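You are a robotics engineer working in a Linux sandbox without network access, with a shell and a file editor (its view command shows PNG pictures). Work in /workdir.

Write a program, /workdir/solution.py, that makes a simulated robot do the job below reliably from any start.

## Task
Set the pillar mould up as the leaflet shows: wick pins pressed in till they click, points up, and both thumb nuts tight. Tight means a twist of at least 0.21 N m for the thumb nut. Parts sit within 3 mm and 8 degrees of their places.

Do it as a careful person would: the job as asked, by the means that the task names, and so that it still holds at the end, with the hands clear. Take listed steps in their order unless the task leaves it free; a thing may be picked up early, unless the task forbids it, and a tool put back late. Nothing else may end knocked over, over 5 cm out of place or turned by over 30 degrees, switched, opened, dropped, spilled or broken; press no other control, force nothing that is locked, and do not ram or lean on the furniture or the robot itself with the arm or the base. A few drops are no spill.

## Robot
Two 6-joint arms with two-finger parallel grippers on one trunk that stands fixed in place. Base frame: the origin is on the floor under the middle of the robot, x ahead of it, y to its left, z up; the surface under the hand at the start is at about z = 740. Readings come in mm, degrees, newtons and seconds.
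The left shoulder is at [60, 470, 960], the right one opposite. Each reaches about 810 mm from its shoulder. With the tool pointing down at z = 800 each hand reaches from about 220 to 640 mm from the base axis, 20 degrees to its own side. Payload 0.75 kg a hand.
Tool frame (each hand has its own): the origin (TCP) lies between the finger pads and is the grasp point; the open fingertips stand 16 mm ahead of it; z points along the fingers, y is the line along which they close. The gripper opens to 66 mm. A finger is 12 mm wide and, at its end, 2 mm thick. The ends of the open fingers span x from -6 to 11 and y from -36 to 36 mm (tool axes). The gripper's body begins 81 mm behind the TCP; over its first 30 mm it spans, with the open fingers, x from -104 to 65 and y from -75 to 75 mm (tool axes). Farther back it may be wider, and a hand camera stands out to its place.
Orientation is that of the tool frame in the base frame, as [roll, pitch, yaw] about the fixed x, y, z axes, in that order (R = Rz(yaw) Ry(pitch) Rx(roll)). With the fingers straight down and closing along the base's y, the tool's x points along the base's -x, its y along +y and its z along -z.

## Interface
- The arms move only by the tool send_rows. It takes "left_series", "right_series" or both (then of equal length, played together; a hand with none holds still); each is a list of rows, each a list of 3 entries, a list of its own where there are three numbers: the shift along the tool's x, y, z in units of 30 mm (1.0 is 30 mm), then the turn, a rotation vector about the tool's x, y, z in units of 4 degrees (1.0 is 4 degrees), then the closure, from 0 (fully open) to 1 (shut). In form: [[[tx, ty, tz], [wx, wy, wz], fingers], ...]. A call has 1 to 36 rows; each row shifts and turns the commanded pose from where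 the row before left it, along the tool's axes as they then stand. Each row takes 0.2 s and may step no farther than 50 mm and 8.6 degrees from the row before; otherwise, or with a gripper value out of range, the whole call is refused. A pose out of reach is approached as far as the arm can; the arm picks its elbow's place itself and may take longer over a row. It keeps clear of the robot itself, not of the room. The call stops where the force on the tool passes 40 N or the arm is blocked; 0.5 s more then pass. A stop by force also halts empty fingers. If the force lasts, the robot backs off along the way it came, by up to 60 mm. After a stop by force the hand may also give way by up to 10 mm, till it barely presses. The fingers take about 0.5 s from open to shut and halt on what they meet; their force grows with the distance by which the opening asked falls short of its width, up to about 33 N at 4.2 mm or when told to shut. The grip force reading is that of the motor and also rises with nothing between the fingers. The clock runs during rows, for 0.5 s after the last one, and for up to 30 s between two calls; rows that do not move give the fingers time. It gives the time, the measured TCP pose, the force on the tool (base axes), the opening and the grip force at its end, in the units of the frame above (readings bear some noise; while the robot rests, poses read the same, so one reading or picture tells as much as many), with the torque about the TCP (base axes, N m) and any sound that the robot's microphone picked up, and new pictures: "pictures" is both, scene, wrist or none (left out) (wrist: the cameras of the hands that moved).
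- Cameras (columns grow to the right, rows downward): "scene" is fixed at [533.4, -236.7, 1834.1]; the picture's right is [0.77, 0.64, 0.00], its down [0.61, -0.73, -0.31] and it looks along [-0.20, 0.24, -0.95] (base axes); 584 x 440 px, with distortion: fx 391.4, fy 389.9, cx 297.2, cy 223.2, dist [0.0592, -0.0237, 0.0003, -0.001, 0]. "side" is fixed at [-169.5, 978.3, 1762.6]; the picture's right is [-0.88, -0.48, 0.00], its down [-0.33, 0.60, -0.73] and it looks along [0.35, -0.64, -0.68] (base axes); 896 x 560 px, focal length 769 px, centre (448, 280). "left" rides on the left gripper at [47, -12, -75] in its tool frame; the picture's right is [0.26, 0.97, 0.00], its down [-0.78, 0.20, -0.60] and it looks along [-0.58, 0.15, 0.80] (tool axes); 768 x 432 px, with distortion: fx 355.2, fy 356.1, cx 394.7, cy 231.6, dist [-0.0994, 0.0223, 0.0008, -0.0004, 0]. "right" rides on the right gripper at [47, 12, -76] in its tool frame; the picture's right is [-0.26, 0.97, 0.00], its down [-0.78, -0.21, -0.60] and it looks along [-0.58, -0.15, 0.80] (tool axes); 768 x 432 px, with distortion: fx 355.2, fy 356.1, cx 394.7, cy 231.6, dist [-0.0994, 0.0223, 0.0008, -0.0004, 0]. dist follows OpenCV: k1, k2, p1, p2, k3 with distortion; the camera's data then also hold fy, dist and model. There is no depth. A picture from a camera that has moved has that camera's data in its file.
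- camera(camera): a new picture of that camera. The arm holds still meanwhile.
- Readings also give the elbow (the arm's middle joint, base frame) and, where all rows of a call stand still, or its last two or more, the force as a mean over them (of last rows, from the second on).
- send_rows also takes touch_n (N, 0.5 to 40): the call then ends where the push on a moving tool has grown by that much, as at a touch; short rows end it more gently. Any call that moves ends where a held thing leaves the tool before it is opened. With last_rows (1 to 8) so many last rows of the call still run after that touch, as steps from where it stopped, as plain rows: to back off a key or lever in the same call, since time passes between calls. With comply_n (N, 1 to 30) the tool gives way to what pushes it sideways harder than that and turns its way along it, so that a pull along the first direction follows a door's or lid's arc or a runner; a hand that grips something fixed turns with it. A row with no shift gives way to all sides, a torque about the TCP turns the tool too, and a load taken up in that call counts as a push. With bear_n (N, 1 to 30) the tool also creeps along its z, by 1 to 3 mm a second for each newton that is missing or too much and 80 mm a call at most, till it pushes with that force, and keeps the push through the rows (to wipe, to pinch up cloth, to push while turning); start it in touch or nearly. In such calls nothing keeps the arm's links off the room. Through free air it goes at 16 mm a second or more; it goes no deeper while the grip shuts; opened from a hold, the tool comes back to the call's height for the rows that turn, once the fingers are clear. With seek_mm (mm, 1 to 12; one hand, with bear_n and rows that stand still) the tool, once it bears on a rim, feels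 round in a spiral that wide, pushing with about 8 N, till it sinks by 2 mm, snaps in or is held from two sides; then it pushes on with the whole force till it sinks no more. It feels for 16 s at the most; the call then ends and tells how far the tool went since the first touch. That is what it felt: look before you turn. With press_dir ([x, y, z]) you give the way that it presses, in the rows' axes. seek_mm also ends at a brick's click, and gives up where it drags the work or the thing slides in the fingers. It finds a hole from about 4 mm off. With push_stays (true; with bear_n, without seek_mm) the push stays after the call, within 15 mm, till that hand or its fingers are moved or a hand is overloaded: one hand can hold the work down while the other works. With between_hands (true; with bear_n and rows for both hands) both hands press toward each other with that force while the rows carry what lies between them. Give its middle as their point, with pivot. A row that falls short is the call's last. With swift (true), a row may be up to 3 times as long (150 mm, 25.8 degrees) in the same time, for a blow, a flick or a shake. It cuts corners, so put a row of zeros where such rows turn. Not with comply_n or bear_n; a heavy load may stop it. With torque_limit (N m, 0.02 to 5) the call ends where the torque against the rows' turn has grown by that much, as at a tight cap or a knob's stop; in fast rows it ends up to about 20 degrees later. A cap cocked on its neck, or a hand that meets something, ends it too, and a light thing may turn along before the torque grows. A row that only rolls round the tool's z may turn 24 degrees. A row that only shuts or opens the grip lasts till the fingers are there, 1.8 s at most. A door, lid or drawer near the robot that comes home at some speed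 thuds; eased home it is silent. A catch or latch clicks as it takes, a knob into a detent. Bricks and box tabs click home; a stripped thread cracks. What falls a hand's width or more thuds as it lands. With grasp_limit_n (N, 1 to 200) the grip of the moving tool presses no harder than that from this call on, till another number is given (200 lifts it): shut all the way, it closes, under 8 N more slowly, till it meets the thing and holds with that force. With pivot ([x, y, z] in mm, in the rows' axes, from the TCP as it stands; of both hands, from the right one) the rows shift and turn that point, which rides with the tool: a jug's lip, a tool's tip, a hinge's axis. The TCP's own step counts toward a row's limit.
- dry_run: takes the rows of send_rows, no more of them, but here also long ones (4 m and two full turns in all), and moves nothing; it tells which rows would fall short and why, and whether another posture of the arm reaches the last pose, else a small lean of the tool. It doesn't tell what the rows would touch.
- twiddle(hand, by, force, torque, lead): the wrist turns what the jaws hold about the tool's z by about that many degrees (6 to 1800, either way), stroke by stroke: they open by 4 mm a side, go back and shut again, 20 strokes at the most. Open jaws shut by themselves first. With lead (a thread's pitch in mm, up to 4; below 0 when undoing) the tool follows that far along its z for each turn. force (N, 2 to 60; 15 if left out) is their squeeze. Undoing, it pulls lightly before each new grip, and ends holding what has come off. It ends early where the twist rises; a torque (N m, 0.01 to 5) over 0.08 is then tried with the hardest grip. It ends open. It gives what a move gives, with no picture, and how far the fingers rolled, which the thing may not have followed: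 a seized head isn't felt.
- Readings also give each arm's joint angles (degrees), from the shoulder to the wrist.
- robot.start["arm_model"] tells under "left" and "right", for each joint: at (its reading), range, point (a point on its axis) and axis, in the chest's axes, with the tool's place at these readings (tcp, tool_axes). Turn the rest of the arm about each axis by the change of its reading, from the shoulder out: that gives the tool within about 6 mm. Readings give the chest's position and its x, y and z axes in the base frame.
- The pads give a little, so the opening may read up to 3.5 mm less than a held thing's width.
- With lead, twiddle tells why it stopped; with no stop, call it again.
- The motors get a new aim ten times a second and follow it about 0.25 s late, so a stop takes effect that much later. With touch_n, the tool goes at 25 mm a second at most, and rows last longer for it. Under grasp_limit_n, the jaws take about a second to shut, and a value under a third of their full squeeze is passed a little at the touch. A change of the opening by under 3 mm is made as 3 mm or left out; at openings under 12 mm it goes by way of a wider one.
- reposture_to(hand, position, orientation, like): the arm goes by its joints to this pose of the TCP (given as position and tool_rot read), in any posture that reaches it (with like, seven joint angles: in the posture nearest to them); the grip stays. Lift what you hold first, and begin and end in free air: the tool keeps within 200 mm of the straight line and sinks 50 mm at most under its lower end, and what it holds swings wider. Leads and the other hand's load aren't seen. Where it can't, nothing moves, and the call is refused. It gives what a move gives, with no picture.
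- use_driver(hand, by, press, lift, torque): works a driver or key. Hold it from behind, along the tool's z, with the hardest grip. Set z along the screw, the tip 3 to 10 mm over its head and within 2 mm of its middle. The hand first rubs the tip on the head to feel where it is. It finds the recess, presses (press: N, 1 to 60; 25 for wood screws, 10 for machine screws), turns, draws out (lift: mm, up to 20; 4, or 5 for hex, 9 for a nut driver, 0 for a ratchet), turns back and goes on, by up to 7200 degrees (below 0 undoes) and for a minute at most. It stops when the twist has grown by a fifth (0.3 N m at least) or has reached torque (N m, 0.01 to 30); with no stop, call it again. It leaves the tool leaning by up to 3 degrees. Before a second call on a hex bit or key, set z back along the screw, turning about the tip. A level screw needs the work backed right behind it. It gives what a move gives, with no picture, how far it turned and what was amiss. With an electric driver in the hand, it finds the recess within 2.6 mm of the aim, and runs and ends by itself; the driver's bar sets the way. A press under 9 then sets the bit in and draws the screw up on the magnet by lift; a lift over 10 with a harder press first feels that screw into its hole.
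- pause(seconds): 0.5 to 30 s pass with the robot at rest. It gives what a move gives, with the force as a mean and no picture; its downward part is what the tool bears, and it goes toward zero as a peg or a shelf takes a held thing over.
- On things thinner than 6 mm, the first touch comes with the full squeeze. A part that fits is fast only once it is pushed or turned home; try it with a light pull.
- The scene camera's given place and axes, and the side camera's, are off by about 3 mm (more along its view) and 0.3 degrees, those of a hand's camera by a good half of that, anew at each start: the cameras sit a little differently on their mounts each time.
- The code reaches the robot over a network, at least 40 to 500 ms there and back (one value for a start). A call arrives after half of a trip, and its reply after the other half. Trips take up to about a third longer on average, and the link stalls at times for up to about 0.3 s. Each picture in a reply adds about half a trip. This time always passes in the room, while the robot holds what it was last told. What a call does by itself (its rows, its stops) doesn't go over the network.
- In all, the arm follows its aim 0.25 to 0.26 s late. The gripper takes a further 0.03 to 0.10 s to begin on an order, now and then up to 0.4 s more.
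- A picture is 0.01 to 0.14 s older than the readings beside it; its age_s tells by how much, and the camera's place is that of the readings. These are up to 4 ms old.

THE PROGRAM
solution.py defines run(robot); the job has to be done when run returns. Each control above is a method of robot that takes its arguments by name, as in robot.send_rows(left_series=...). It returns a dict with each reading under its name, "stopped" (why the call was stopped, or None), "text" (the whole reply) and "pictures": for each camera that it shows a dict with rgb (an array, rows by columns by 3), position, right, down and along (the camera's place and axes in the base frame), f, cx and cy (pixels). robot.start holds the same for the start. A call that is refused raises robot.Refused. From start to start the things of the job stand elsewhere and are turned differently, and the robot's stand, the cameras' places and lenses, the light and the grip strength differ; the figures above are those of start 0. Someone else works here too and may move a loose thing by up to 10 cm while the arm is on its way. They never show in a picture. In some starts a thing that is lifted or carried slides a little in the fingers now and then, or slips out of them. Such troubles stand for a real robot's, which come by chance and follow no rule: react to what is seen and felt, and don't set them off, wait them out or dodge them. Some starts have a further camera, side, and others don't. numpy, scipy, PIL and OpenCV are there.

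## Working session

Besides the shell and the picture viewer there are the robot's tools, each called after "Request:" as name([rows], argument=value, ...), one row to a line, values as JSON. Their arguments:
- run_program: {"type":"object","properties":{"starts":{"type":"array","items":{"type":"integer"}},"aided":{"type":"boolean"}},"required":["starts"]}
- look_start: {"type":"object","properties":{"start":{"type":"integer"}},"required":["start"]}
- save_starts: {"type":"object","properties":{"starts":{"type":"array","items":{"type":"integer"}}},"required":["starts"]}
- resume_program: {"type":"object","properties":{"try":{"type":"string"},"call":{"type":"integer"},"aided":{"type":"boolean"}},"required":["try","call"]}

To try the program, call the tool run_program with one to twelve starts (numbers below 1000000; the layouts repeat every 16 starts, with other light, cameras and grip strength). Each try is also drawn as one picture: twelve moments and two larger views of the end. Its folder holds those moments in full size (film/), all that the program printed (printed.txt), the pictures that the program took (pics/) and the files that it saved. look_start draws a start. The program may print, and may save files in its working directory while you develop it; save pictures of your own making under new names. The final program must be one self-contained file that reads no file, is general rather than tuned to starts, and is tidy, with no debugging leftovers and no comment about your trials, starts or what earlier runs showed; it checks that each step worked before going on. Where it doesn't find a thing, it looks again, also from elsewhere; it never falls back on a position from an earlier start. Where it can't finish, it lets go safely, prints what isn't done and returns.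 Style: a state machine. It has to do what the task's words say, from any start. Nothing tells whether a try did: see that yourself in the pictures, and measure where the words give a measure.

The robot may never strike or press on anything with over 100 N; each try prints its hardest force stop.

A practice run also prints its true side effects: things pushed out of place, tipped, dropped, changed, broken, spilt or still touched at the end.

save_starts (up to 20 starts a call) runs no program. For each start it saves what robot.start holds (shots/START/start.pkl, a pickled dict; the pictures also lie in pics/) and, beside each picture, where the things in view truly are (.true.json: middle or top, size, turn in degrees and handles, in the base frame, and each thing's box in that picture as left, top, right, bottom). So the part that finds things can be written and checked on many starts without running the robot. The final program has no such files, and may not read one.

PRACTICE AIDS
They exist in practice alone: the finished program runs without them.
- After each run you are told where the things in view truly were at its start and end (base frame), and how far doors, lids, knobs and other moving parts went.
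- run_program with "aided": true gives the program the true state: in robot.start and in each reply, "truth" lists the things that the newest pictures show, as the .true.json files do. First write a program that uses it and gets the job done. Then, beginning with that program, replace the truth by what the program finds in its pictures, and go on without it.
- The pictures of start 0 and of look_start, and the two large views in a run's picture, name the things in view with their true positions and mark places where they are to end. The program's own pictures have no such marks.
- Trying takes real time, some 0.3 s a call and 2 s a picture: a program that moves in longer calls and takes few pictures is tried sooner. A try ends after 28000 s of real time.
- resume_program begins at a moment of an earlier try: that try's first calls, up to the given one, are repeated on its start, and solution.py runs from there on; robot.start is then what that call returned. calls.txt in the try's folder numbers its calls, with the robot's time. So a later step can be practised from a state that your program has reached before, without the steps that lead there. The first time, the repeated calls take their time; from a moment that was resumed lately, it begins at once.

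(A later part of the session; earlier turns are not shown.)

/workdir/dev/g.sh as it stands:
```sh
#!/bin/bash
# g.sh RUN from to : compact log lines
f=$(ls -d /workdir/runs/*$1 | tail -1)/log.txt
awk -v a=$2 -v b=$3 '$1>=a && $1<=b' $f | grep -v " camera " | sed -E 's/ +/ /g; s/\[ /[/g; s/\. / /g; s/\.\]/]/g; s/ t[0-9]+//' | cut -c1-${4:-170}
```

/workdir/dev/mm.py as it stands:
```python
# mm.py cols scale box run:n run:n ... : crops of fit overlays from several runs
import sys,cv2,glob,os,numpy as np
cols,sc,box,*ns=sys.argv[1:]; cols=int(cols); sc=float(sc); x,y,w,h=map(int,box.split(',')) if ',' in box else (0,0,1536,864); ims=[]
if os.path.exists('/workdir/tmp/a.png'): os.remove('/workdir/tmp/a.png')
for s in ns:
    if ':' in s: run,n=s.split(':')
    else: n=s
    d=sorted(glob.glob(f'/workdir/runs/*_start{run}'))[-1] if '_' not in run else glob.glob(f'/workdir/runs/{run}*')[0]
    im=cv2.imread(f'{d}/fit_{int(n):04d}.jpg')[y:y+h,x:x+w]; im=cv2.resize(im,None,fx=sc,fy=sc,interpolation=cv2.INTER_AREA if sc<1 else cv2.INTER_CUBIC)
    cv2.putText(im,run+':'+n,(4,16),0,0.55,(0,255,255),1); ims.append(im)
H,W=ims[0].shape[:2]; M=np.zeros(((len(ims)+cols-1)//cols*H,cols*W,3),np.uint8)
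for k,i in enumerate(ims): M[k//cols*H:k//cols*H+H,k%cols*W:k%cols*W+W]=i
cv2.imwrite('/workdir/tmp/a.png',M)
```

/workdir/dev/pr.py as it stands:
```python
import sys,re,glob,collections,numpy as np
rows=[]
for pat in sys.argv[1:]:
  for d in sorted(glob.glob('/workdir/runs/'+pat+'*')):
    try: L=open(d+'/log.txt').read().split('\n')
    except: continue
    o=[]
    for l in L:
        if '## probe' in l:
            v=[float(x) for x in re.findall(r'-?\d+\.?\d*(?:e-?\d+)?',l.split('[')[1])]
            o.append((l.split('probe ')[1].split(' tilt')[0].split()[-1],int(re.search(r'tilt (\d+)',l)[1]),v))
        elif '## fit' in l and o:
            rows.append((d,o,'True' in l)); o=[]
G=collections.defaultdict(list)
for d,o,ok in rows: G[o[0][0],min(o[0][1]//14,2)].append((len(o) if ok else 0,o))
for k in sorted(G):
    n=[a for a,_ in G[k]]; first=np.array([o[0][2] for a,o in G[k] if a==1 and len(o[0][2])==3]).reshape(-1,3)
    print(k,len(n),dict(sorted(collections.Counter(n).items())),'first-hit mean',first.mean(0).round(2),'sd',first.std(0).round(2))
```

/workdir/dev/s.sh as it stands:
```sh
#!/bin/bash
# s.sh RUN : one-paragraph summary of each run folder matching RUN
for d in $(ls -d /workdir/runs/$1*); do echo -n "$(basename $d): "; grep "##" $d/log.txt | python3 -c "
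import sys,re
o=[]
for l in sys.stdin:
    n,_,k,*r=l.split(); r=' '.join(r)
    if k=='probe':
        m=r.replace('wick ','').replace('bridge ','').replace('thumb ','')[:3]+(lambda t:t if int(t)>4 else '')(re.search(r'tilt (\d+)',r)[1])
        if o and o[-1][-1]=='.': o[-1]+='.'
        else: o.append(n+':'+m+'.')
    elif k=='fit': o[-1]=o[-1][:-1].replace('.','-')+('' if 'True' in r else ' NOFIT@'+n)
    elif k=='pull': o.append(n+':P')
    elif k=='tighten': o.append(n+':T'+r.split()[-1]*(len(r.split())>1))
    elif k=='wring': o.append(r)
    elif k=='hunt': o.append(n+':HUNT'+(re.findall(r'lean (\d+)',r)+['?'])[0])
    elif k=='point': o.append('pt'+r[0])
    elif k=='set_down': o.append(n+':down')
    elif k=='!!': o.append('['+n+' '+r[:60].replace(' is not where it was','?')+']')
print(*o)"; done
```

Request:
run_program(starts=[177,178,179,180,181,182,183,184,185,186,187,191])

```text
start 177: the program ran to its end; ended at 1433 s after 800 calls; force stops 0; side effects: none; picture: runs/041_start177/film.png
truly, at the start (base frame, mm): mould base middle [536.0, 4.0, 809.0], turned 60.0 degrees; square mould tube middle [433.0, 254.0, 782.0], turned -42.0 degrees; round mould tube middle [527.0, 290.0, 782.0], turned 134.0 degrees; hexagonal mould tube middle [370.0, -103.0, 782.0], turned 150.0 degrees; bridge bar middle [579.0, -401.0, 771.0], turned -115.0 degrees; washer middle [536.0, -292.0, 764.0], turned -115.0 degrees; washer middle [514.0, -341.0, 764.0], turned -115.0 degrees; wick pin middle [640.0, 343.0, 803.0], turned -100.0 degrees; wick pin middle [631.0, 294.0, 803.0], turned -100.0 degrees; wick pin middle [622.0, 245.0, 803.0], turned -100.0 degrees; thumb nut middle [491.0, -390.0, 770.0], turned -115.0 degrees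; thumb nut middle [468.0, -439.0, 770.0], turned -115.0 degrees; parts board middle [539.0, -382.0, 753.0], turned -115.0 degrees; leaflet middle [794.0, -77.0, 873.0], turned -87.0 degrees; pin block middle [633.0, 295.0, 757.0], turned -100.0 degrees
truly, at the end (base frame, mm): mould base middle [399.0, -190.0, 809.0], turned 89.0 degrees; square mould tube middle [398.0, -262.0, 800.0], turned -91.0 degrees; round mould tube middle [399.0, -190.0, 800.0], turned 85.0 degrees; hexagonal mould tube middle [401.0, -118.0, 800.0], turned 148.0 degrees; bridge bar middle [399.0, -189.0, 848.0], turned -91.0 degrees; washer middle [396.0, -312.0, 855.0], turned -122.0 degrees; washer middle [402.0, -69.0, 855.0], turned -76.0 degrees; wick pin middle [398.0, -262.0, 813.0], turned -170.0 degrees; wick pin middle [401.0, -118.0, 813.0], turned -72.0 degrees; wick pin middle [399.0, -190.0, 813.0], turned -170.0 degrees; thumb nut middle [396.0, -312.0, 865.0], turned -160.0 degrees; thumb nut middle [402.0, -68.0, 865.0], turned -97.0 degrees; parts board middle [539.0, -382.0, 753.0], turned -115.0 degrees
The mould is set up.

start 178: the program ran to its end; ended at 1039 s after 608 calls; force stops 0; side effects: none; picture: runs/041_start178/film.png
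truly, at the start (base frame, mm): mould base middle [396.0, 19.0, 809.0], turned -79.0 degrees; square mould tube middle [350.0, 318.0, 782.0], turned 143.0 degrees; round mould tube middle [474.0, 443.0, 782.0], turned 93.0 degrees; hexagonal mould tube middle [514.0, 101.0, 782.0], turned 15.0 degrees; bridge bar middle [493.0, -321.0, 771.0], turned -96.0 degrees; washer middle [417.0, -231.0, 764.0], turned -96.0 degrees; washer middle [411.0, -285.0, 764.0], turned -96.0 degrees; wick pin middle [490.0, 342.0, 803.0], turned -77.0 degrees; wick pin middle [502.0, 294.0, 803.0], turned -77.0 degrees; wick pin middle [513.0, 245.0, 803.0], turned -77.0 degrees; thumb nut middle [405.0, -339.0, 770.0], turned -96.0 degrees; thumb nut middle [399.0, -392.0, 770.0], turned -96.0 degrees; pin block middle [503.0, 295.0, 757.0], turned -77.0 degrees; parts board middle [448.0, -316.0, 753.0], turned -96.0 degrees
truly, at the end (base frame, mm): mould base middle [360.0, -36.0, 809.0], turned -94.0 degrees; square mould tube middle [365.0, 36.0, 800.0], turned 86.0 degrees; round mould tube middle [360.0, -36.0, 800.0], turned 37.0 degrees; hexagonal mould tube middle [356.0, -108.0, 800.0], turned -34.0 degrees; bridge bar middle [361.0, -36.0, 848.0], turned -94.0 degrees; washer middle [353.0, -158.0, 855.0], turned -94.0 degrees; washer middle [369.0, 86.0, 855.0], turned -94.0 degrees; wick pin middle [365.0, 36.0, 813.0], turned 67.0 degrees; thumb nut middle [352.0, -158.0, 865.0], turned -144.0 degrees; thumb nut middle [368.0, 86.0, 865.0], turned -128.0 degrees; parts board middle [448.0, -316.0, 753.0], turned -96.0 degrees; pin block middle [500.0, 294.0, 757.0], turned -77.0 degrees
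The mould is set up.

start 179: the program ran to its end; ended at 1102 s after 661 calls; force stops 0; side effects: none; picture: runs/041_start179/film.png
truly, at the start (base frame, mm): mould base middle [503.0, 67.0, 809.0], turned 24.0 degrees; square mould tube middle [401.0, 316.0, 782.0], turned -86.0 degrees; round mould tube middle [394.0, 244.0, 782.0], turned 160.0 degrees; hexagonal mould tube middle [621.0, 403.0, 782.0], turned 159.0 degrees; bridge bar middle [469.0, -293.0, 771.0], turned -109.0 degrees; washer middle [414.0, -190.0, 764.0], turned -109.0 degrees; washer middle [397.0, -241.0, 764.0], turned -109.0 degrees; wick pin middle [508.0, 403.0, 803.0], turned -78.0 degrees; wick pin middle [519.0, 354.0, 803.0], turned -78.0 degrees; wick pin middle [529.0, 306.0, 803.0], turned -78.0 degrees; thumb nut middle [379.0, -292.0, 770.0], turned -109.0 degrees; thumb nut middle [362.0, -343.0, 770.0], turned -109.0 degrees; pin block middle [520.0, 356.0, 757.0], turned -78.0 degrees; parts board middle [426.0, -279.0, 753.0], turned -109.0 degrees
truly, at the end (base frame, mm): mould base middle [342.0, 3.0, 809.0], turned 93.0 degrees; square mould tube middle [345.0, -68.0, 800.0], turned -87.0 degrees; round mould tube middle [341.0, 3.0, 800.0], turned 146.0 degrees; hexagonal mould tube middle [338.0, 75.0, 800.0], turned 93.0 degrees; bridge bar middle [342.0, 4.0, 848.0], turned -87.0 degrees; washer middle [348.0, -118.0, 855.0], turned -87.0 degrees; washer middle [335.0, 125.0, 855.0], turned -102.0 degrees; wick pin middle [338.0, 75.0, 813.0], turned 34.0 degrees; wick pin middle [342.0, 3.0, 813.0], turned -68.0 degrees; wick pin middle [345.0, -69.0, 813.0], turned -102.0 degrees; thumb nut middle [348.0, -119.0, 865.0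], turned -94.0 degrees; thumb nut middle [336.0, 125.0, 865.0], turned -122.0 degrees; parts board middle [426.0, -279.0, 753.0], turned -108.0 degrees; pin block middle [519.0, 355.0, 757.0], turned -79.0 degrees
The mould is set up.

start 180: the program ran to its end; ended at 1558 s after 859 calls; force stops 0; side effects: none; picture: runs/041_start180/film.png
truly, at the start (base frame, mm): mould base middle [534.0, 126.0, 809.0], turned 141.0 degrees; square mould tube middle [798.0, 329.0, 782.0], turned 111.0 degrees; round mould tube middle [464.0, 389.0, 782.0], turned -55.0 degrees; hexagonal mould tube middle [567.0, 301.0, 782.0], turned -104.0 degrees; bridge bar middle [544.0, -231.0, 771.0], turned -110.0 degrees; washer middle [493.0, -126.0, 764.0], turned -110.0 degrees; washer middle [474.0, -176.0, 764.0], turned -110.0 degrees; wick pin middle [615.0, 511.0, 803.0], turned -99.0 degrees; wick pin middle [606.0, 462.0, 803.0], turned -99.0 degrees; wick pin middle [598.0, 412.0, 803.0], turned -99.0 degrees; thumb nut middle [455.0, -227.0, 770.0], turned -110.0 degrees; thumb nut middle [436.0, -278.0, 770.0], turned -110.0 degrees; parts board middle [502.0, -216.0, 753.0], turned -110.0 degrees; pin block middle [608.0, 462.0, 757.0], turned -99.0 degrees
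truly, at the end (base frame, mm): mould base middle [383.0, -4.0, 809.0], turned 89.0 degrees; square mould tube middle [382.0, -75.0, 800.0], turned -91.0 degrees; round mould tube middle [383.0, -4.0, 800.0], turned -100.0 degrees; hexagonal mould tube middle [385.0, 69.0, 800.0], turned -151.0 degrees; bridge bar middle [384.0, -4.0, 848.0], turned -91.0 degrees; washer middle [381.0, -125.0, 855.0], turned -136.0 degrees; washer middle [386.0, 118.0, 855.0], turned -90.0 degrees; wick pin middle [384.0, 68.0, 813.0], turned -15.0 degrees; wick pin middle [383.0, -4.0, 813.0], turned 159.0 degrees; wick pin middle [382.0, -76.0, 813.0], turned 127.0 degrees; thumb nut middle [381.0, -126.0, 865.0], turned -145.0 degrees; thumb nut middle [385.0, 118.0, 865.0], turned 172.0 degrees
The mould is set up.

start 181: the program ran to its end; ended at 1267 s after 773 calls; force stops 0; side effects: none; picture: runs/041_start181/film.png
truly, at the start (base frame, mm): mould base middle [504.0, -36.0, 809.0], turned -178.0 degrees; square mould tube middle [687.0, 214.0, 782.0], turned 17.0 degrees; round mould tube middle [382.0, 150.0, 782.0], turned -36.0 degrees; hexagonal mould tube middle [457.0, 430.0, 782.0], turned 111.0 degrees; bridge bar middle [528.0, -245.0, 771.0], turned -71.0 degrees; washer middle [421.0, -197.0, 764.0], turned -71.0 degrees; washer middle [439.0, -248.0, 764.0], turned -71.0 degrees; wick pin middle [536.0, 317.0, 803.0], turned -85.0 degrees; wick pin middle [540.0, 268.0, 803.0], turned -85.0 degrees; wick pin middle [545.0, 218.0, 803.0], turned -85.0 degrees; thumb nut middle [457.0, -299.0, 770.0], turned -71.0 degrees; thumb nut middle [475.0, -349.0, 770.0], turned -71.0 degrees; pin block middle [542.0, 269.0, 757.0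], turned -85.0 degrees; parts board middle [486.0, -260.0, 753.0], turned -71.0 degrees
truly, at the end (base frame, mm): mould base middle [395.0, 21.0, 809.0], turned 91.0 degrees; square mould tube middle [397.0, -51.0, 800.0], turned 1.0 degrees; round mould tube middle [395.0, 21.0, 800.0], turned -55.0 degrees; hexagonal mould tube middle [394.0, 93.0, 800.0], turned 31.0 degrees; bridge bar middle [395.0, 21.0, 848.0], turned -89.0 degrees; washer middle [396.0, -101.0, 855.0], turned -29.0 degrees; washer middle [394.0, 143.0, 855.0], turned -76.0 degrees; wick pin middle [394.0, 93.0, 814.0], turned 18.0 degrees; wick pin middle [395.0, 21.0, 813.0], turned -89.0 degrees; thumb nut middle [397.0, -101.0, 865.0], turned -141.0 degrees; thumb nut middle [394.0, 143.0, 865.0], turned -3.0 degrees
pick: the hexagonal tube is not where it was
The mould is set up.

start 182: the program ran to its end; ended at 1325 s after 750 calls; force stops 0; side effects: none; picture: runs/041_start182/film.png
truly, at the start (base frame, mm): mould base middle [527.0, -127.0, 809.0], turned -83.0 degrees; square mould tube middle [397.0, 65.0, 782.0], turned -94.0 degrees; round mould tube middle [521.0, 96.0, 782.0], turned -42.0 degrees; hexagonal mould tube middle [392.0, -58.0, 782.0], turned 67.0 degrees; bridge bar middle [587.0, -468.0, 771.0], turned -113.0 degrees; washer middle [540.0, -361.0, 764.0], turned -113.0 degrees; washer middle [519.0, -410.0, 764.0], turned -113.0 degrees; wick pin middle [585.0, 292.0, 803.0], turned -99.0 degrees; wick pin middle [577.0, 243.0, 803.0], turned -99.0 degrees; wick pin middle [569.0, 193.0, 803.0], turned -99.0 degrees; thumb nut middle [498.0, -460.0, 770.0], turned -113.0 degrees; thumb nut middle [477.0, -510.0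, 770.0], turned -113.0 degrees; pin block middle [579.0, 243.0, 757.0], turned -99.0 degrees; parts board middle [546.0, -451.0, 753.0], turned -113.0 degrees
truly, at the end (base frame, mm): mould base middle [424.0, -243.0, 809.0], turned -103.0 degrees; square mould tube middle [441.0, -173.0, 800.0], turned -103.0 degrees; round mould tube middle [425.0, -243.0, 800.0], turned -62.0 degrees; hexagonal mould tube middle [408.0, -313.0, 800.0], turned 77.0 degrees; bridge bar middle [425.0, -243.0, 848.0], turned -103.0 degrees; washer middle [452.0, -125.0, 855.0], turned -74.0 degrees; washer middle [396.0, -362.0, 855.0], turned -148.0 degrees; wick pin middle [408.0, -313.0, 813.0], turned -178.0 degrees; wick pin middle [424.0, -243.0, 813.0], turned -103.0 degrees; wick pin middle [441.0, -173.0, 813.0], turned 60.0 degrees; thumb nut middle [452.0, -124.0, 865.0], turned -143.0 degrees; thumb nut middle [397.0, -362.0, 865.0], turned -107.0 degrees; parts board middle [546.0, -451.0, 753.0], turned -113.0 degrees
The mould is set up.

start 183: the program ran to its end; ended at 1273 s after 704 calls; force stops 0; side effects: none; picture: runs/041_start183/film.png
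truly, at the start (base frame, mm): mould base middle [363.0, -176.0, 809.0], turned -12.0 degrees; square mould tube middle [275.0, -4.0, 782.0], turned 62.0 degrees; round mould tube middle [249.0, 365.0, 782.0], turned -74.0 degrees; hexagonal mould tube middle [467.0, -5.0, 782.0], turned -89.0 degrees; bridge bar middle [395.0, -424.0, 771.0], turned -75.0 degrees; washer middle [293.0, -367.0, 764.0], turned -75.0 degrees; washer middle [306.0, -420.0, 764.0], turned -75.0 degrees; wick pin middle [392.0, 224.0, 803.0], turned -109.0 degrees; wick pin middle [375.0, 177.0, 803.0], turned -109.0 degrees; wick pin middle [359.0, 130.0, 803.0], turned -109.0 degrees; thumb nut middle [320.0, -472.0, 770.0], turned -75.0 degrees; thumb nut middle [334.0, -524.0, 770.0], turned -75.0 degrees; parts board middle [352.0, -436.0, 753.0], turned -75.0 degrees; pin block middle [377.0, 177.0, 757.0], turned -109.0 degrees
truly, at the end (base frame, mm): mould base middle [324.0, -126.0, 809.0], turned -77.0 degrees; square mould tube middle [307.0, -56.0, 800.0], turned 13.0 degrees; round mould tube middle [324.0, -126.0, 800.0], turned -128.0 degrees; hexagonal mould tube middle [340.0, -197.0, 800.0], turned -77.0 degrees; bridge bar middle [323.0, -126.0, 848.0], turned 103.0 degrees; washer middle [296.0, -8.0, 855.0], turned -32.0 degrees; washer middle [351.0, -245.0, 855.0], turned -1.0 degrees; wick pin middle [340.0, -196.0, 813.0], turned -126.0 degrees; wick pin middle [324.0, -126.0, 813.0], turned -94.0 degrees; wick pin middle [307.0, -56.0, 813.0], turned 63.0 degrees; thumb nut middle [296.0, -8.0, 865.0], turned -9.0 degrees; thumb nut middle [351.0, -245.0, 865.0], turned -37.0 degrees; parts board middle [352.0, -436.0, 753.0], turned -75.0 degrees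; pin block middle [375.0, 178.0, 757.0], turned -109.0 degrees
The mould is set up.

start 184: the program ran to its end; ended at 1280 s after 723 calls; force stops 0; side effects: none; picture: runs/041_start184/film.png
truly, at the start (base frame, mm): mould base middle [532.0, 41.0, 809.0], turned -55.0 degrees; square mould tube middle [361.0, 484.0, 782.0], turned 159.0 degrees; round mould tube middle [408.0, 393.0, 782.0], turned -71.0 degrees; hexagonal mould tube middle [417.0, 274.0, 782.0], turned 11.0 degrees; bridge bar middle [504.0, -257.0, 771.0], turned -98.0 degrees; washer middle [431.0, -165.0, 764.0], turned -98.0 degrees; washer middle [423.0, -219.0, 764.0], turned -98.0 degrees; wick pin middle [570.0, 342.0, 803.0], turned -95.0 degrees; wick pin middle [566.0, 292.0, 803.0], turned -95.0 degrees; wick pin middle [561.0, 242.0, 803.0], turned -95.0 degrees; thumb nut middle [416.0, -272.0, 770.0], turned -98.0 degrees; thumb nut middle [409.0, -326.0, 770.0], turned -98.0 degrees; parts board middle [459.0, -251.0, 753.0], turned -98.0 degrees; pin block middle [567.0, 293.0, 757.0], turned -95.0 degrees
truly, at the end (base frame, mm): mould base middle [348.0, -61.0, 809.0], turned -93.0 degrees; square mould tube middle [352.0, 12.0, 800.0], turned 87.0 degrees; round mould tube middle [348.0, -61.0, 800.0], turned -134.0 degrees; hexagonal mould tube middle [344.0, -132.0, 800.0], turned -33.0 degrees; bridge bar middle [348.0, -60.0, 848.0], turned -93.0 degrees; washer middle [341.0, -182.0, 855.0], turned -138.0 degrees; washer middle [355.0, 61.0, 855.0], turned -153.0 degrees; wick pin middle [344.0, -132.0, 813.0], turned -169.0 degrees; wick pin middle [348.0, -61.0, 813.0], turned -109.0 degrees; wick pin middle [352.0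, 11.0, 814.0], turned 56.0 degrees; thumb nut middle [341.0, -182.0, 865.0], turned -129.0 degrees; thumb nut middle [355.0, 61.0, 865.0], turned -72.0 degrees; parts board middle [459.0, -251.0, 753.0], turned -98.0 degrees
The mould is set up.

start 185: the program ran to its end; ended at 1391 s after 770 calls; force stops 0; side effects: none; picture: runs/041_start185/film.png
truly, at the start (base frame, mm): mould base middle [300.0, 229.0, 809.0], turned -92.0 degrees; square mould tube middle [505.0, 158.0, 782.0], turned 72.0 degrees; round mould tube middle [540.0, 518.0, 782.0], turned -49.0 degrees; hexagonal mould tube middle [322.0, 13.0, 782.0], turned -37.0 degrees; bridge bar middle [415.0, -283.0, 771.0], turned -113.0 degrees; washer middle [368.0, -176.0, 764.0], turned -113.0 degrees; washer middle [347.0, -225.0, 764.0], turned -113.0 degrees; wick pin middle [397.0, 274.0, 803.0], turned -82.0 degrees; wick pin middle [404.0, 224.0, 803.0], turned -82.0 degrees; wick pin middle [411.0, 175.0, 803.0], turned -82.0 degrees; thumb nut middle [326.0, -275.0, 770.0], turned -113.0 degrees; thumb nut middle [306.0, -325.0, 770.0], turned -113.0 degrees; pin block middle [406.0, 225.0, 757.0], turned -82.0 degrees; parts board middle [374.0, -266.0, 753.0], turned -113.0 degrees; leaflet middle [733.0, 79.0, 873.0], turned -85.0 degrees
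truly, at the end (base frame, mm): mould base middle [328.0, 35.0, 809.0], turned -84.0 degrees; square mould tube middle [322.0, 108.0, 800.0], turned 6.0 degrees; round mould tube middle [329.0, 36.0, 800.0], turned -104.0 degrees; hexagonal mould tube middle [336.0, -36.0, 800.0], turned -24.0 degrees; bridge bar middle [329.0, 36.0, 848.0], turned -84.0 degrees; washer middle [341.0, -86.0, 855.0], turned -84.0 degrees; washer middle [317.0, 157.0, 855.0], turned -129.0 degrees; wick pin middle [335.0, -36.0, 813.0], turned -130.0 degrees; wick pin middle [328.0, 35.0, 814.0], turned -58.0 degrees; wick pin middle [321.0, 107.0, 814.0], turned 76.0 degrees; thumb nut middle [340.0, -86.0, 865.0], turned -134.0 degrees; thumb nut middle [317.0, 157.0, 865.0], turned 170.0 degrees; parts board middle [373.0, -266.0, 753.0], turned -113.0 degrees; pin block middle [404.0, 223.0, 757.0], turned -82.0 degrees
The mould is set up.

start 186: the program ran to its end; ended at 1199 s after 720 calls; force stops 0; side effects: none; picture: runs/041_start186/film.png
truly, at the start (base frame, mm): mould base middle [510.0, 24.0, 809.0], turned -111.0 degrees; square mould tube middle [621.0, 367.0, 782.0], turned 70.0 degrees; round mould tube middle [342.0, 195.0, 782.0], turned -104.0 degrees; hexagonal mould tube middle [371.0, -118.0, 782.0], turned 14.0 degrees; bridge bar middle [520.0, -312.0, 771.0], turned -87.0 degrees; washer middle [431.0, -235.0, 764.0], turned -87.0 degrees; washer middle [433.0, -289.0, 764.0], turned -87.0 degrees; wick pin middle [491.0, 371.0, 803.0], turned -124.0 degrees; wick pin middle [463.0, 329.0, 803.0], turned -124.0 degrees; wick pin middle [435.0, 288.0, 803.0], turned -124.0 degrees; thumb nut middle [436.0, -343.0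, 770.0], turned -87.0 degrees; thumb nut middle [438.0, -397.0, 770.0], turned -87.0 degrees; parts board middle [475.0, -314.0, 753.0], turned -87.0 degrees; pin block middle [465.0, 329.0, 757.0], turned -124.0 degrees
truly, at the end (base frame, mm): mould base middle [326.0, -101.0, 809.0], turned -86.0 degrees; square mould tube middle [321.0, -30.0, 800.0], turned -176.0 degrees; round mould tube middle [326.0, -101.0, 800.0], turned 9.0 degrees; hexagonal mould tube middle [331.0, -173.0, 800.0], turned 33.0 degrees; bridge bar middle [326.0, -102.0, 848.0], turned -86.0 degrees; washer middle [317.0, 21.0, 855.0], turned -100.0 degrees; washer middle [334.0, -223.0, 855.0], turned -86.0 degrees; wick pin middle [331.0, -173.0, 813.0], turned 169.0 degrees; wick pin middle [326.0, -101.0, 813.0], turned -101.0 degrees; wick pin middle [322.0, -30.0, 813.0], turned -59.0 degrees; thumb nut middle [318.0, 20.0, 865.0], turned -107.0 degrees; thumb nut middle [334.0, -223.0, 865.0], turned -93.0 degrees; pin block middle [464.0, 329.0, 757.0], turned -125.0 degrees; parts board middle [475.0, -314.0, 753.0], turned -87.0 degrees
The mould is set up.

start 187: the program ran to its end; ended at 1195 s after 712 calls; force stops 0; side effects: none; picture: runs/041_start187/film.png
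truly, at the start (base frame, mm): mould base middle [401.0, -17.0, 809.0], turned -127.0 degrees; square mould tube middle [355.0, 177.0, 782.0], turned -87.0 degrees; round mould tube middle [392.0, 380.0, 782.0], turned 70.0 degrees; hexagonal mould tube middle [523.0, 413.0, 782.0], turned -117.0 degrees; bridge bar middle [450.0, -363.0, 771.0], turned -78.0 degrees; washer middle [350.0, -301.0, 764.0], turned -78.0 degrees; washer middle [361.0, -354.0, 764.0], turned -78.0 degrees; wick pin middle [610.0, 284.0, 803.0], turned -102.0 degrees; wick pin middle [600.0, 235.0, 803.0], turned -102.0 degrees; wick pin middle [589.0, 186.0, 803.0], turned -102.0 degrees; thumb nut middle [372.0, -407.0, 770.0], turned -78.0 degrees; thumb nut middle [383.0, -460.0, 770.0], turned -78.0 degrees; leaflet middle [660.0, -171.0, 873.0], turned -85.0 degrees; pin block middle [601.0, 235.0, 757.0], turned -102.0 degrees; parts board middle [406.0, -372.0, 753.0], turned -78.0 degrees
truly, at the end (base frame, mm): mould base middle [353.0, -74.0, 809.0], turned -66.0 degrees; square mould tube middle [324.0, -8.0, 800.0], turned -156.0 degrees; round mould tube middle [354.0, -74.0, 800.0], turned 42.0 degrees; hexagonal mould tube middle [383.0, -139.0, 800.0], turned -126.0 degrees; bridge bar middle [354.0, -74.0, 848.0], turned -66.0 degrees; washer middle [304.0, 38.0, 855.0], turned -6.0 degrees; washer middle [404.0, -184.0, 855.0], turned -96.0 degrees; wick pin middle [353.0, -74.0, 813.0], turned -155.0 degrees; wick pin middle [324.0, -8.0, 813.0], turned 65.0 degrees; wick pin middle [383.0, -140.0, 814.0], turned -65.0 degrees; thumb nut middle [304.0, 37.0, 865.0], turned -105.0 degrees; thumb nut middle [403.0, -185.0, 865.0], turned -56.0 degrees; parts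 board middle [406.0, -372.0, 753.0], turned -78.0 degrees
The mould is set up.

start 191: the program ran to its end; ended at 1153 s after 705 calls; force stops 0; side effects: none; picture: runs/041_start191/film.png
truly, at the start (base frame, mm): mould base middle [353.0, 91.0, 809.0], turned -74.0 degrees; square mould tube middle [554.0, 524.0, 782.0], turned 88.0 degrees; round mould tube middle [686.0, 318.0, 782.0], turned -11.0 degrees; hexagonal mould tube middle [560.0, 175.0, 782.0], turned 160.0 degrees; bridge bar middle [542.0, -216.0, 771.0], turned -103.0 degrees; washer middle [478.0, -118.0, 764.0], turned -103.0 degrees; washer middle [465.0, -171.0, 764.0], turned -103.0 degrees; wick pin middle [470.0, 428.0, 803.0], turned -107.0 degrees; wick pin middle [455.0, 380.0, 803.0], turned -107.0 degrees; wick pin middle [440.0, 332.0, 803.0], turned -107.0 degrees; thumb nut middle [453.0, -223.0, 770.0], turned -103.0 degrees; thumb nut middle [440.0, -276.0, 770.0], turned -103.0 degrees; pin block middle [457.0, 380.0, 757.0], turned -107.0 degrees; parts board middle [498.0, -206.0, 753.0], turned -103.0 degrees; leaflet middle [747.0, -9.0, 873.0], turned -80.0 degrees
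truly, at the end (base frame, mm): mould base middle [323.0, -108.0, 809.0], turned -92.0 degrees; square mould tube middle [326.0, -36.0, 800.0], turned -2.0 degrees; round mould tube middle [324.0, -108.0, 800.0], turned -74.0 degrees; hexagonal mould tube middle [322.0, -180.0, 800.0], turned 28.0 degrees; bridge bar middle [324.0, -109.0, 848.0], turned -92.0 degrees; washer middle [328.0, 13.0, 855.0], turned -92.0 degrees; washer middle [320.0, -230.0, 855.0], turned -107.0 degrees; wick pin middle [321.0, -180.0, 813.0], turned 164.0 degrees; wick pin middle [323.0, -108.0, 813.0], turned 127.0 degrees; wick pin middle [326.0, -36.0, 813.0], turned 62.0 degrees; thumb nut middle [327.0, 14.0, 865.0], turned -129.0 degrees; thumb nut middle [320.0, -230.0, 865.0], turned -113.0 degrees; pin block middle [456.0, 380.0, 757.0], turned -108.0 degrees
The mould is set up.
```

```bash
cd /workdir; rm -rf tmp/src_041; cp -r src tmp/src_041; bash dev/s.sh 041 | cut -c1-520; python3 dev/pr.py 041; grep -h "hold thumb" runs/041*/log.txt | awk '{print}' | grep -E "slid \[ *-?[0-9.]+ +-?[0-9.]+ +([3-9]|[12][0-9])\." | head
```

```text
041_start177: 81:down 105:P 127:P 155:pin5 190:pin9 219:pin8 253:squ 285:rou 319:down 343:P 370:P 393:hex 417:P 456:bar 487:was 514:was 550:nut 585:nut 0.38 0.33 689:T 0.32 0.35 798:T [798 The mould is set up.]
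041_start178: 88:P 110:pin 146:pin 181:pin 208:squ 233:rou 261:hex 292:P 316:bar 352:was 377:was26- 412:nut 442:nut25 0.41 0.41 528:T 0.40 0.47 606:T [606 The mould is set up.]
041_start179: 80:P 105:P 128:pin 154:pin 184:pin 220:squ 244:rou 277:hex 307:P 333:P 354:bar 380:was 408:was24 433:nut- 472:nut24 0.41 0.40 567:T 0.10 0.40 0.33 659:T [659 The mould is set up.]
041_start180: 80:P 103:P 123:pin 155:pin 183:pin- 223:rou 247:hex 282:down 307:squ 333:P 356:P 381:P 404:P 426:P 445:P 469:P 489:P 509:P 540:bar 565:was 603:was29 640:nut 668:nut30- 0.36 0.44 774:T 0.40 0.39 857:T [857 The mould is set up.]
041_start181: 84:down 108:P 129:P 155:P 189:pin 217:pin 253:pin 286:rou [295 pick: the hexagonal tube?] 340:hex 382:down 404:squ 434:P 454:bar9 489:was 515:was35 548:nut 591:nut35 0.42 0.33 680:T 0.41 0.41 771:T [771 The mould is set up.]
041_start182: 90:down 122:down 148:P 170:P 194:pin 225:pin 253:pin 283:squ 311:rou 344:P 366:P 392:hex 418:P 437:P 462:bar 488:was 522:was 557:nut 587:nut 0.41 0.39 669:T 0.40 0.50 748:T [748 The mould is set up.]
041_start183: 89:down 116:P 136:P 162:P 182:pin 211:pin 240:pin9 273:squ 302:rou 331:hex14 361:P 385:bar 421:was- 470:was 498:nut- 537:nut 0.42 0.44 616:T 0.42 0.40 702:T [702 The mould is set up.]
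041_start184: 87:down 112:P 139:pin 175:pin 217:pin 248:squ 278:rou 304:hex 333:P 354:P 381:P 416:bar 447:was 482:was14 512:nut 552:nut15 0.40 0.42 640:T 0.43 0.32 721:T [721 The mould is set up.]
041_start185: 86:pin-- 144:pin 181:pin 210:squ 235:rou 261:hex 292:P 315:bar5 356:was 389:was34 421:nut 456:nut30-------- NOFIT@560 573:down 604:nut 0.40 0.41 681:T 0.40 0.41 768:T [768 The mould is set up.]
041_start186: 86:P 110:P 134:pin 165:pin 200:pin 237:squ 266:rou 308:down 334:P 359:hex 389:P 417:bar 452:was 485:was 527:nut 552:nut 0.41 0.40 641:T 0.42 0.47 718:T [718 The mould is set up.]
041_start187: 81:P 99:pin 131:pin 163:pin9 190:squ 217:rou 244:hex 281:P 308:P 333:bar 356:was 384:was 418:nut------- 541:nut 0.40 0.44 629:T 0.40 0.43 710:T [710 The mould is set up.]
041_start191: 77:P 109:pin 152:pin 184:pin--- 252:squ 279:hex 314:down 334:rou 366:P 389:bar 422:was 453:was- 490:nut 534:nut 0.44 0.36 619:T 0.35 0.36 703:T [703 The mould is set up.]
('bar', 0) 12 {1: 12} first-hit mean [ 0.33 -0.43 -6.79] sd [0.45 0.48 1.18]
('nut', 0) 19 {1: 16, 2: 2, 8: 1} first-hit mean [ 0.36  0.06 -6.85] sd [0.43 0.3  1.34]
('nut', 1) 3 {1: 3} first-hit mean [ 0.2  -0.   -6.27] sd [0.29 0.23 1.02]
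('nut', 2) 3 {0: 1, 1: 1, 2: 1} first-hit mean [ 0.18 -0.22 -8.18] sd [0. 0. 0.]
('pin', 0) 36 {1: 33, 2: 1, 3: 1, 4: 1} first-hit mean [ 0.01 -0.11 -3.78] sd [0.78 0.5  0.98]
('tube', 0) 35 {1: 35} first-hit mean [ 1.38  0.23 -5.9 ] sd [0.7  0.52 1.46]
('tube', 1) 1 {1: 1} first-hit mean [ 1.47 -0.16 -6.15] sd [0. 0. 0.]
('washer', 0) 18 {1: 16, 2: 2} first-hit mean [ 0.37  0.04 -6.51] sd [0.43 0.28 1.12]
('washer', 1) 3 {1: 2, 2: 1} first-hit mean [-0.38 -0.01 -7.18] sd [0.33 0.28 0.78]
('washer', 2) 3 {1: 3} first-hit mean [ 0.56 -0.   -5.71] sd [0.92 0.18 0.66]
```

```bash
cd /workdir; bash dev/g.sh 041_start187 400 520 200 | grep -E "##|hold|grip"; echo; bash dev/g.sh 041_start185 436 606 200 | grep -E "##|hold|grip"; ls runs/041_start187/fit_04[0-3]* runs/041_start185/fit_04[3-6]*
```

```text
401 grip<pick<pick r [373.2 -405 774.6] F [-4 -1 0] T -0.06 w 28.3 32 head pan, tilt: [-8.2, 62.0]
406 hold thumb nut 0.83 122 slid [0.3 -0.2 -0.2] [0 0.6 -0 ]
418 ## probe thumb nut tilt 1 [0.66 -0.25 -1.01]
422 hold thumb nut 0.80 118 slid [0 -0 -0.1] [0 -0.1 -0 ]
436 ## probe thumb nut tilt 2 [-3.55 -0.18 2.08]
439 hold thumb nut 0.81 121 slid [-0 0 -0.1] [0 -0.2 -0 ]
445 ## probe thumb nut tilt 1 [-0.87 0.41 1.03]
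448 hold thumb nut 0.79 118 slid [-0 -0 -0.1] [0 0.1 -0 ]
461 ## probe thumb nut tilt 0 [1.08 0.84 1.37]
464 hold thumb nut 0.80 119 slid [0 0 -0] [0 0.1 0 ]
477 ## probe thumb nut tilt 1 [-0.22 -1.14 -0.4 ]
480 hold thumb nut 0.78 115 slid [-0 0 -0.1] [0 0.1 0 ]
492 ## probe thumb nut tilt 1 [1.17 -1.05 -1.8 ]
495 hold thumb nut 0.77 114 slid [-0 -0 -0.1] [0 -0.1 -0 ]
502 ## probe thumb nut tilt 1 [-0.48 1.04 -0.58]
505 hold thumb nut 0.79 117 slid [0 0 -0.1] [0 -0 -0]
512 ## probe thumb nut tilt 0 [-0.15 -0.52 -7.66]
514 hold thumb nut 0.74 112 slid [0 -0 -0.1] [0 -0.4 -0 ]
514 ## sink True [-0.1 -0.63 -12.77]
516 grip<let_go<fit r [301.5 39.6 883.6] F [1 4 -1] T 0.0 w 38.8 0 head pan, tilt: [-8.2, 62.0]
517 ## fit True
517 ## choose PICK right thumb nut tilt 0 122.0
518 grip<pick<pick r [302.2 40.1 921.9] F [14 27 3] T 0.04 w 66.1 0 head pan, tilt: [-8.2, 62.0]

437 grip<pick<pick r [303.1 -322.7 775.6] F [3 1 -0] T -0.05 w 28.7 32 
441 hold thumb nut 0.75 101 slid [0.3 -0.1 -0.5] [-0.1 -0.1 0.1]
456 ## probe thumb nut tilt 30 [-1.19 0.92 0.18]
461 hold thumb nut 0.77 103 slid [0 -0 -0.1] [-0.1 0.2 0.1]
475 ## probe thumb nut tilt 30 [-0.27 0.28 -0.18]
479 hold thumb nut 0.76 102 slid [0 0 -0.1] [-0.1 0.1 0.1]
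487 ## probe thumb nut tilt 31 [-1.76 -0.75 -0.2 ]
490 hold thumb nut 0.47 45 slid [0 0 0] [0 0 0]
499 ## probe thumb nut tilt 30 [0.97 -0.31 -0.99]
503 hold thumb nut 0.48 46 slid [0 0 0] [0 0 0]
508 ## probe thumb nut tilt 30 [0.19 -1.87 -0.82]
511 hold thumb nut 0.47 44 slid [0 0 0] [0 0 0]
517 ## probe thumb nut tilt 30 [-1.8 -1.32 -1.39]
521 hold thumb nut 0.43 40 slid [0 0 0] [0 0 0]
534 ## probe thumb nut tilt 31 [-2.31 0.3 -1.63]
537 hold thumb nut 0.47 44 slid [0 0 0] [0 0 0]
547 ## probe thumb nut tilt 31 [-3.01 -0.09 -2.02]
550 hold thumb nut 0.47 44 slid [0 0 0] [0 0 0]
559 ## probe thumb nut tilt 30 [-0.78 -0.98 -1.32]
560 ## fit False
563 hold thumb nut 0.38 48 slid [0 0 0] [0 0 0]
571 grip<let_go<set_down r [420.1 51.7 752.2] F [-1 0 -1] T -0.13 w 37.0 0 
573 ## set_down
573 ## choose PICK left thumb nut tilt 0 -122.0
574 grip<pick<pick l [232.9 471 1063.1] F [1 2 2] T -0.03 w 66.0 0 
592 grip<pick<pick l [422.7 52.4 756.9] F [11 -12 1] T 0.0 w 28.7 32 
596 hold thumb nut 0.85 121 slid [0.2 0 -0.2] [0 0.1 -0 ]
604 ## probe thumb nut tilt 0 [0.22 -0.13 -7.33]
606 hold thumb nut 0.91 129 slid [0.2 0 -0.1] [0 -0.1 -0 ]
606 ## sink True [-0.74 -0.18 -12.61]
runs/041_start185/fit_0430.jpg
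runs/041_start185/fit_0432.jpg
runs/041_start185/fit_0441.jpg
runs/041_start185/fit_0461.jpg
runs/041_start187/fit_0406.jpg
runs/041_start187/fit_0422.jpg
runs/041_start187/fit_0439.jpg
```

```bash
cd /workdir/dev; python3 mm.py 3 0.9 450,230,560,480 041_start187:406 422 514 041_start185:441 479 490; bash g.sh 041_start187 406 436 150 | grep -v "##"
```

```text
406 fit base 0.89 212 d [-0.3 1 -1.7 0.3 0.4 0 ]
406 fit base 0.68 13 d [-0 0.1 0 -0 0 -0 ]
406 hold thumb nut 0.83 122 slid [0.3 -0.2 -0.2] [0 0.6 -0 ]
407 glide<probe<fit r [303.8 41.3 905.8] F [13 24 0] T 0.07 w 28.3 33 head pan, tilt: [-8.2, 62.0]
408 nudge<line_up<probe r [303.1 40.1 902.8] F [14 28 1] T 0.06 w 28.3 32 head pan, tilt: [-8.2, 62.0]
409 nudge<line_up<probe r [303.3 40.4 900.3] F [10 20 0] T 0.04 w 28.3 33 head pan, tilt: [-8.2, 62.0]
410 nudge<line_up<probe r [303.4 40.5 903.3] F [14 28 1] T 0.01 w 28.3 32 head pan, tilt: [-8.2, 62.0]
411 nudge<line_up<probe r [302.9 40.6 903.3] F [4 9 -3] T 0.0 w 28.3 33 head pan, tilt: [-8.2, 62.0]
412 swing<probe<fit r [302.2 39.8 900.5] F [-6 -11 -1] T -0.01 w 28.3 33 head pan, tilt: [-8.2, 62.0]
413 nudge<line_up<probe r [303.5 39.9 899.9] F [-7 -14 -2] T -0.03 w 28.3 32 head pan, tilt: [-8.2, 62.0]
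414 nudge<line_up<probe r [302.5 40.7 899.7] F [-2 -2 1] T -0.03 w 28.3 33 head pan, tilt: [-8.2, 62.0]
415 nudge<line_up<probe r [304.1 39.5 899.8] F [5 10 2] T 0.01 w 28.3 33 head pan, tilt: [-8.2, 62.0]
416 nudge<line_up<probe r [303.1 40.1 899.6] F [-1 -1 -0] T -0.01 w 28.3 33 head pan, tilt: [-8.2, 62.0]
417 swing<probe<fit r [302.2 39.1 895.5] F [3 7 6] T -0.01 w 28.3 32 head pan, tilt: [-8.2, 62.0]
418 swing<probe<fit r [302.3 39.2 895.1] F [10 19 15] T 0.04 w 28.3 32 head pan, tilt: [-8.2, 62.0]
419 glide<fit<fit r [300.8 36.7 949.3] F [-12 -24 -7] T 0.0 w 28.3 32 head pan, tilt: [-8.2, 62.0]
420 travel<travel<hover r [303.5 39 954.6] F [-13 -27 -8] T -0.06 w 28.3 33 head pan, tilt: [-8.2, 62.0]
421 nudge<settle<hover r [302.2 40.1 950 ] F [8 14 6] T 0.02 w 28.3 33 head pan, tilt: [-8.2, 62.0]
422 fit base 0.93 208 d [0.4 0.7 -1.6 0.3 0.5 0.3]
422 fit base 0.82 14 d [0.2 0.1 -0 -0 0 -0 ]
422 hold thumb nut 0.80 118 slid [0 -0 -0.1] [0 -0.1 -0 ]
423 glide<probe<fit r [302.4 42.3 901.7] F [6 12 4] T -0.01 w 28.3 32 head pan, tilt: [-8.2, 62.0]
424 nudge<line_up<probe r [301.1 39.1 900.4] F [-6 -11 -4] T -0.07 w 28.3 33 head pan, tilt: [-8.2, 62.0]
425 nudge<line_up<probe r [302.6 39.1 902.1] F [-10 -21 -7] T -0.01 w 28.3 33 head pan, tilt: [-8.2, 62.0]
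426 nudge<line_up<probe r [300.6 40.3 902.3] F [-5 -11 -3] T -0.03 w 28.3 32 head pan, tilt: [-8.2, 62.0]
427 nudge<line_up<probe r [302.8 41 903.4] F [4 8 2] T 0.09 w 28.3 33 head pan, tilt: [-8.2, 62.0]
428 nudge<line_up<probe r [302.8 41 902.6] F [8 14 2] T -0.04 w 28.3 32 head pan, tilt: [-8.2, 62.0]
429 nudge<line_up<probe r [302.6 40.7 902.2] F [7 14 4] T -0.05 w 28.3 33 head pan, tilt: [-8.2, 62.0]
430 nudge<line_up<probe r [302.2 39.8 901.4] F [9 16 2] T -0.02 w 28.3 32 head pan, tilt: [-8.2, 62.0]
431 nudge<line_up<probe r [301.9 39.5 901.4] F [-0 -1 -3] T 0.05 w 28.3 33 head pan, tilt: [-8.2, 62.0]
432 nudge<line_up<probe r [302.3 40.8 900 ] F [4 7 2] T 0.07 w 28.3 33 head pan, tilt: [-8.2, 62.0]
433 nudge<line_up<probe r [301.6 39.8 902 ] F [-8 -14 -5] T 0.02 w 28.3 32 head pan, tilt: [-8.2, 62.0]
434 swing<probe<fit r [302 40.6 901.9] F [-1 -3 -1] T -0.01 w 28.3 32 head pan, tilt: [-8.2, 62.0]
435 swing<probe<fit r [301.7 41.7 901.1] F [-2 -4 2] T -0.01 w 28.3 33 head pan, tilt: [-8.2, 62.0]
436 swing<probe<fit r [302.5 42.5 898.3] F [3 6 5] T -0.04 w 28.3 33 head pan, tilt: [-8.2, 62.0]
```

View /workdir/tmp/a.png

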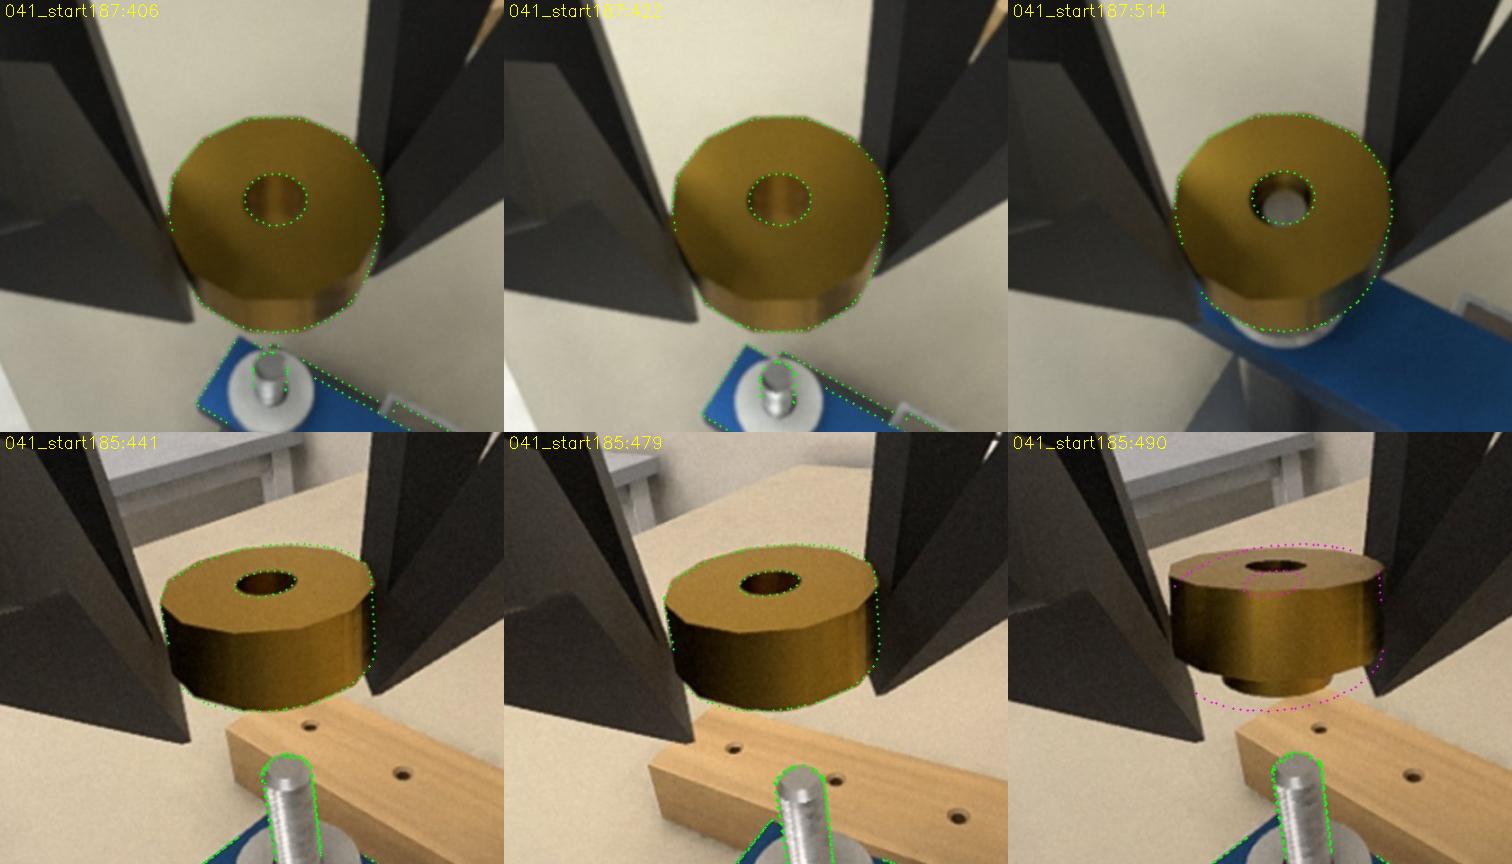

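```bash
cd /workdir; cat src/25_held.py; sed -n 147,175p src/20_vision.py
```

```text
# ---------------------------------------------------------------- a part between the fingers

def fit_between_pads(view, prior, pads, marks, covers, swing, turns=range(-12, 13, 3)):
    """The best fit of a held part, which can only slide and swing in the x-y plane of pads."""
    starts = [prior] + [sweep(view, prior, marks, covers, *grid, pads) for grid in ((3, (0,), 2.0), (14, (0,), 3.0), (14, turns, 3.0))]
    fits = [fit_outline(view, start, marks, covers, start, (1.5, 1.5, 0.3, 0.2, 0.2, swing), (6, 4, 2.5, 2.5), pads)
            for start in starts]
    return max(fits, key=lambda fit: fit.share - 0.03 * fits.index(fit))


def pin_end(view, cam_pin, blots):
    """Follows a held pin from the fingers on, as a stripe that differs from both its sides. Gives the ray to its end.

    Blots are solids, each with its place, against which the pin does not show.
    """
    neck, foot = view.project(apply(cam_pin, [(0, 0, 28), (0, 0, 0)]))
    along, eyes = unit(foot - neck), [(inv(place) @ view.place, blot) for place, blot in blots]
    line = neck + np.arange(0, norm(foot - neck) + 50, 0.5)[:, None] * along
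    blotted = np.any([blot.hides(eye[:3, 3], apply(eye, 500 * view.rays(line)), 1.5) for eye, blot in eyes], 0)
    across = (np.arange(-6, 7)[:, None] + (-10, 10, -2.5, 0, 2.5))[..., None] * along[::-1] * (1, -1)
    beside, on = np.split(view.colours(line[:, None, None] + across, 0.6), [2], 2)
    contrast = np.abs(on - np.clip(on, beside.min(2, keepdims=True), beside.max(2, keepdims=True))).sum(3).mean(2).max(1)
    level = np.clip(np.median(contrast[:30]) / 3, 15, 30)
    last = np.cumsum((np.minimum(contrast, 2.2 * level) - level) * ~blotted).argmax()
    return view.rays(line[last])[0] if 6 < last < len(line) - 6 else None


def fit_held_pin(view, prior, pads, ray):
    """A pin's upper end tells how far it has slid, and the ray to its lower end how far it has swung."""
    fit = fit_between_pads(view, prior, pads, PIN_ENDS[1:], [], 0.1)
    cam_pin, top = fit.pose, pose((0, 0, 100))
    if ray is None:
        return fit
    for marks, swing, reaches in ((PIN_ENDS[1:], 0.1, (6, 4, 2.5)), (PIN_ENDS, 0.4, (2.5, 2.5))):
        for _ in range(3):
            eye, beyond = apply(inv(cam_pin), [(0, 0, 0), ray])
            spot = eye + (beyond - eye) * eye[2] / (eye[2] - beyond[2])
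            miss = (spot @ pads[:3, 0] - 2) * pads[:3, 0]
            cam_pin = cam_pin @ top @ pose(rotation=rot(np.degrees(np.cross(miss, Z_AXIS)) / 100)) @ inv(top)
        fit = fit_outline(view, cam_pin, marks, [], cam_pin, (1, 1, 0.3, 0.3, 0.3, swing), reaches, pads)
        cam_pin = fit.pose
    return fit
def fit_outline(view, start, shapes, covers, prior, slack, reaches=(12, 7, 4, 2.5), frame=np.eye(4), faint=5.0):
    """Fits the shapes' outline to the picture's edges, from start.

    slack tells how far the pose may differ from prior, along and about the axes of a frame on the thing.
    """
    carry = np.kron(np.eye(2), frame[:3, :3].T)
    carry[:3, 3:] = frame[:3, :3].T @ np.radians(np.cross(np.eye(3), frame[:3, 3])).T
    carry /= np.asarray(slack, float)[:, None]
    cam_thing, stiffness = start, carry.T @ carry
    for reach in reaches:
        outline = Outline(view, cam_thing, shapes, covers, 3.0 if reach < 5 else 5.0)
        if len(outline.points) < 6:
            return Fit(cam_thing)
        offsets, strength = outline.edges(view, reach)
        goal = (outline.pixels * outline.normals).sum(1) + offsets
        trust = np.clip(strength / (3 * faint), 0, 1) ** 2 * (strength > faint)
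        for scale in (reach / 2, reach / 3, reach / 4, reach / 5):
            seen = apply(cam_thing, outline.points)
            here = (view.project(seen) * outline.normals).sum(1)
            slopes = np.stack([(view.project(seen + 0.01 * axis) * outline.normals).sum(1) - here
                               for axis in cam_thing[:3, :3].T], 1) / 0.01
            slopes = np.c_[slopes, np.radians(np.cross(outline.points, slopes))]
            miss = goal - here
            weight = trust / (1 + (miss / (1.5 * scale)) ** 2) ** 2 / (2 * scale) ** 2
            normal = slopes.T @ (slopes * weight[:, None]) + stiffness
            change = np.linalg.solve(normal, slopes.T @ (weight * miss) + stiffness @ twist_of(inv(cam_thing) @ prior))
            cam_thing = cam_thing @ from_twist(change)
    hits = (np.abs(miss - slopes @ change) < 1.2) & (strength > faint)
    return Fit(cam_thing, hits, outline.owner, np.linalg.inv(normal))
```

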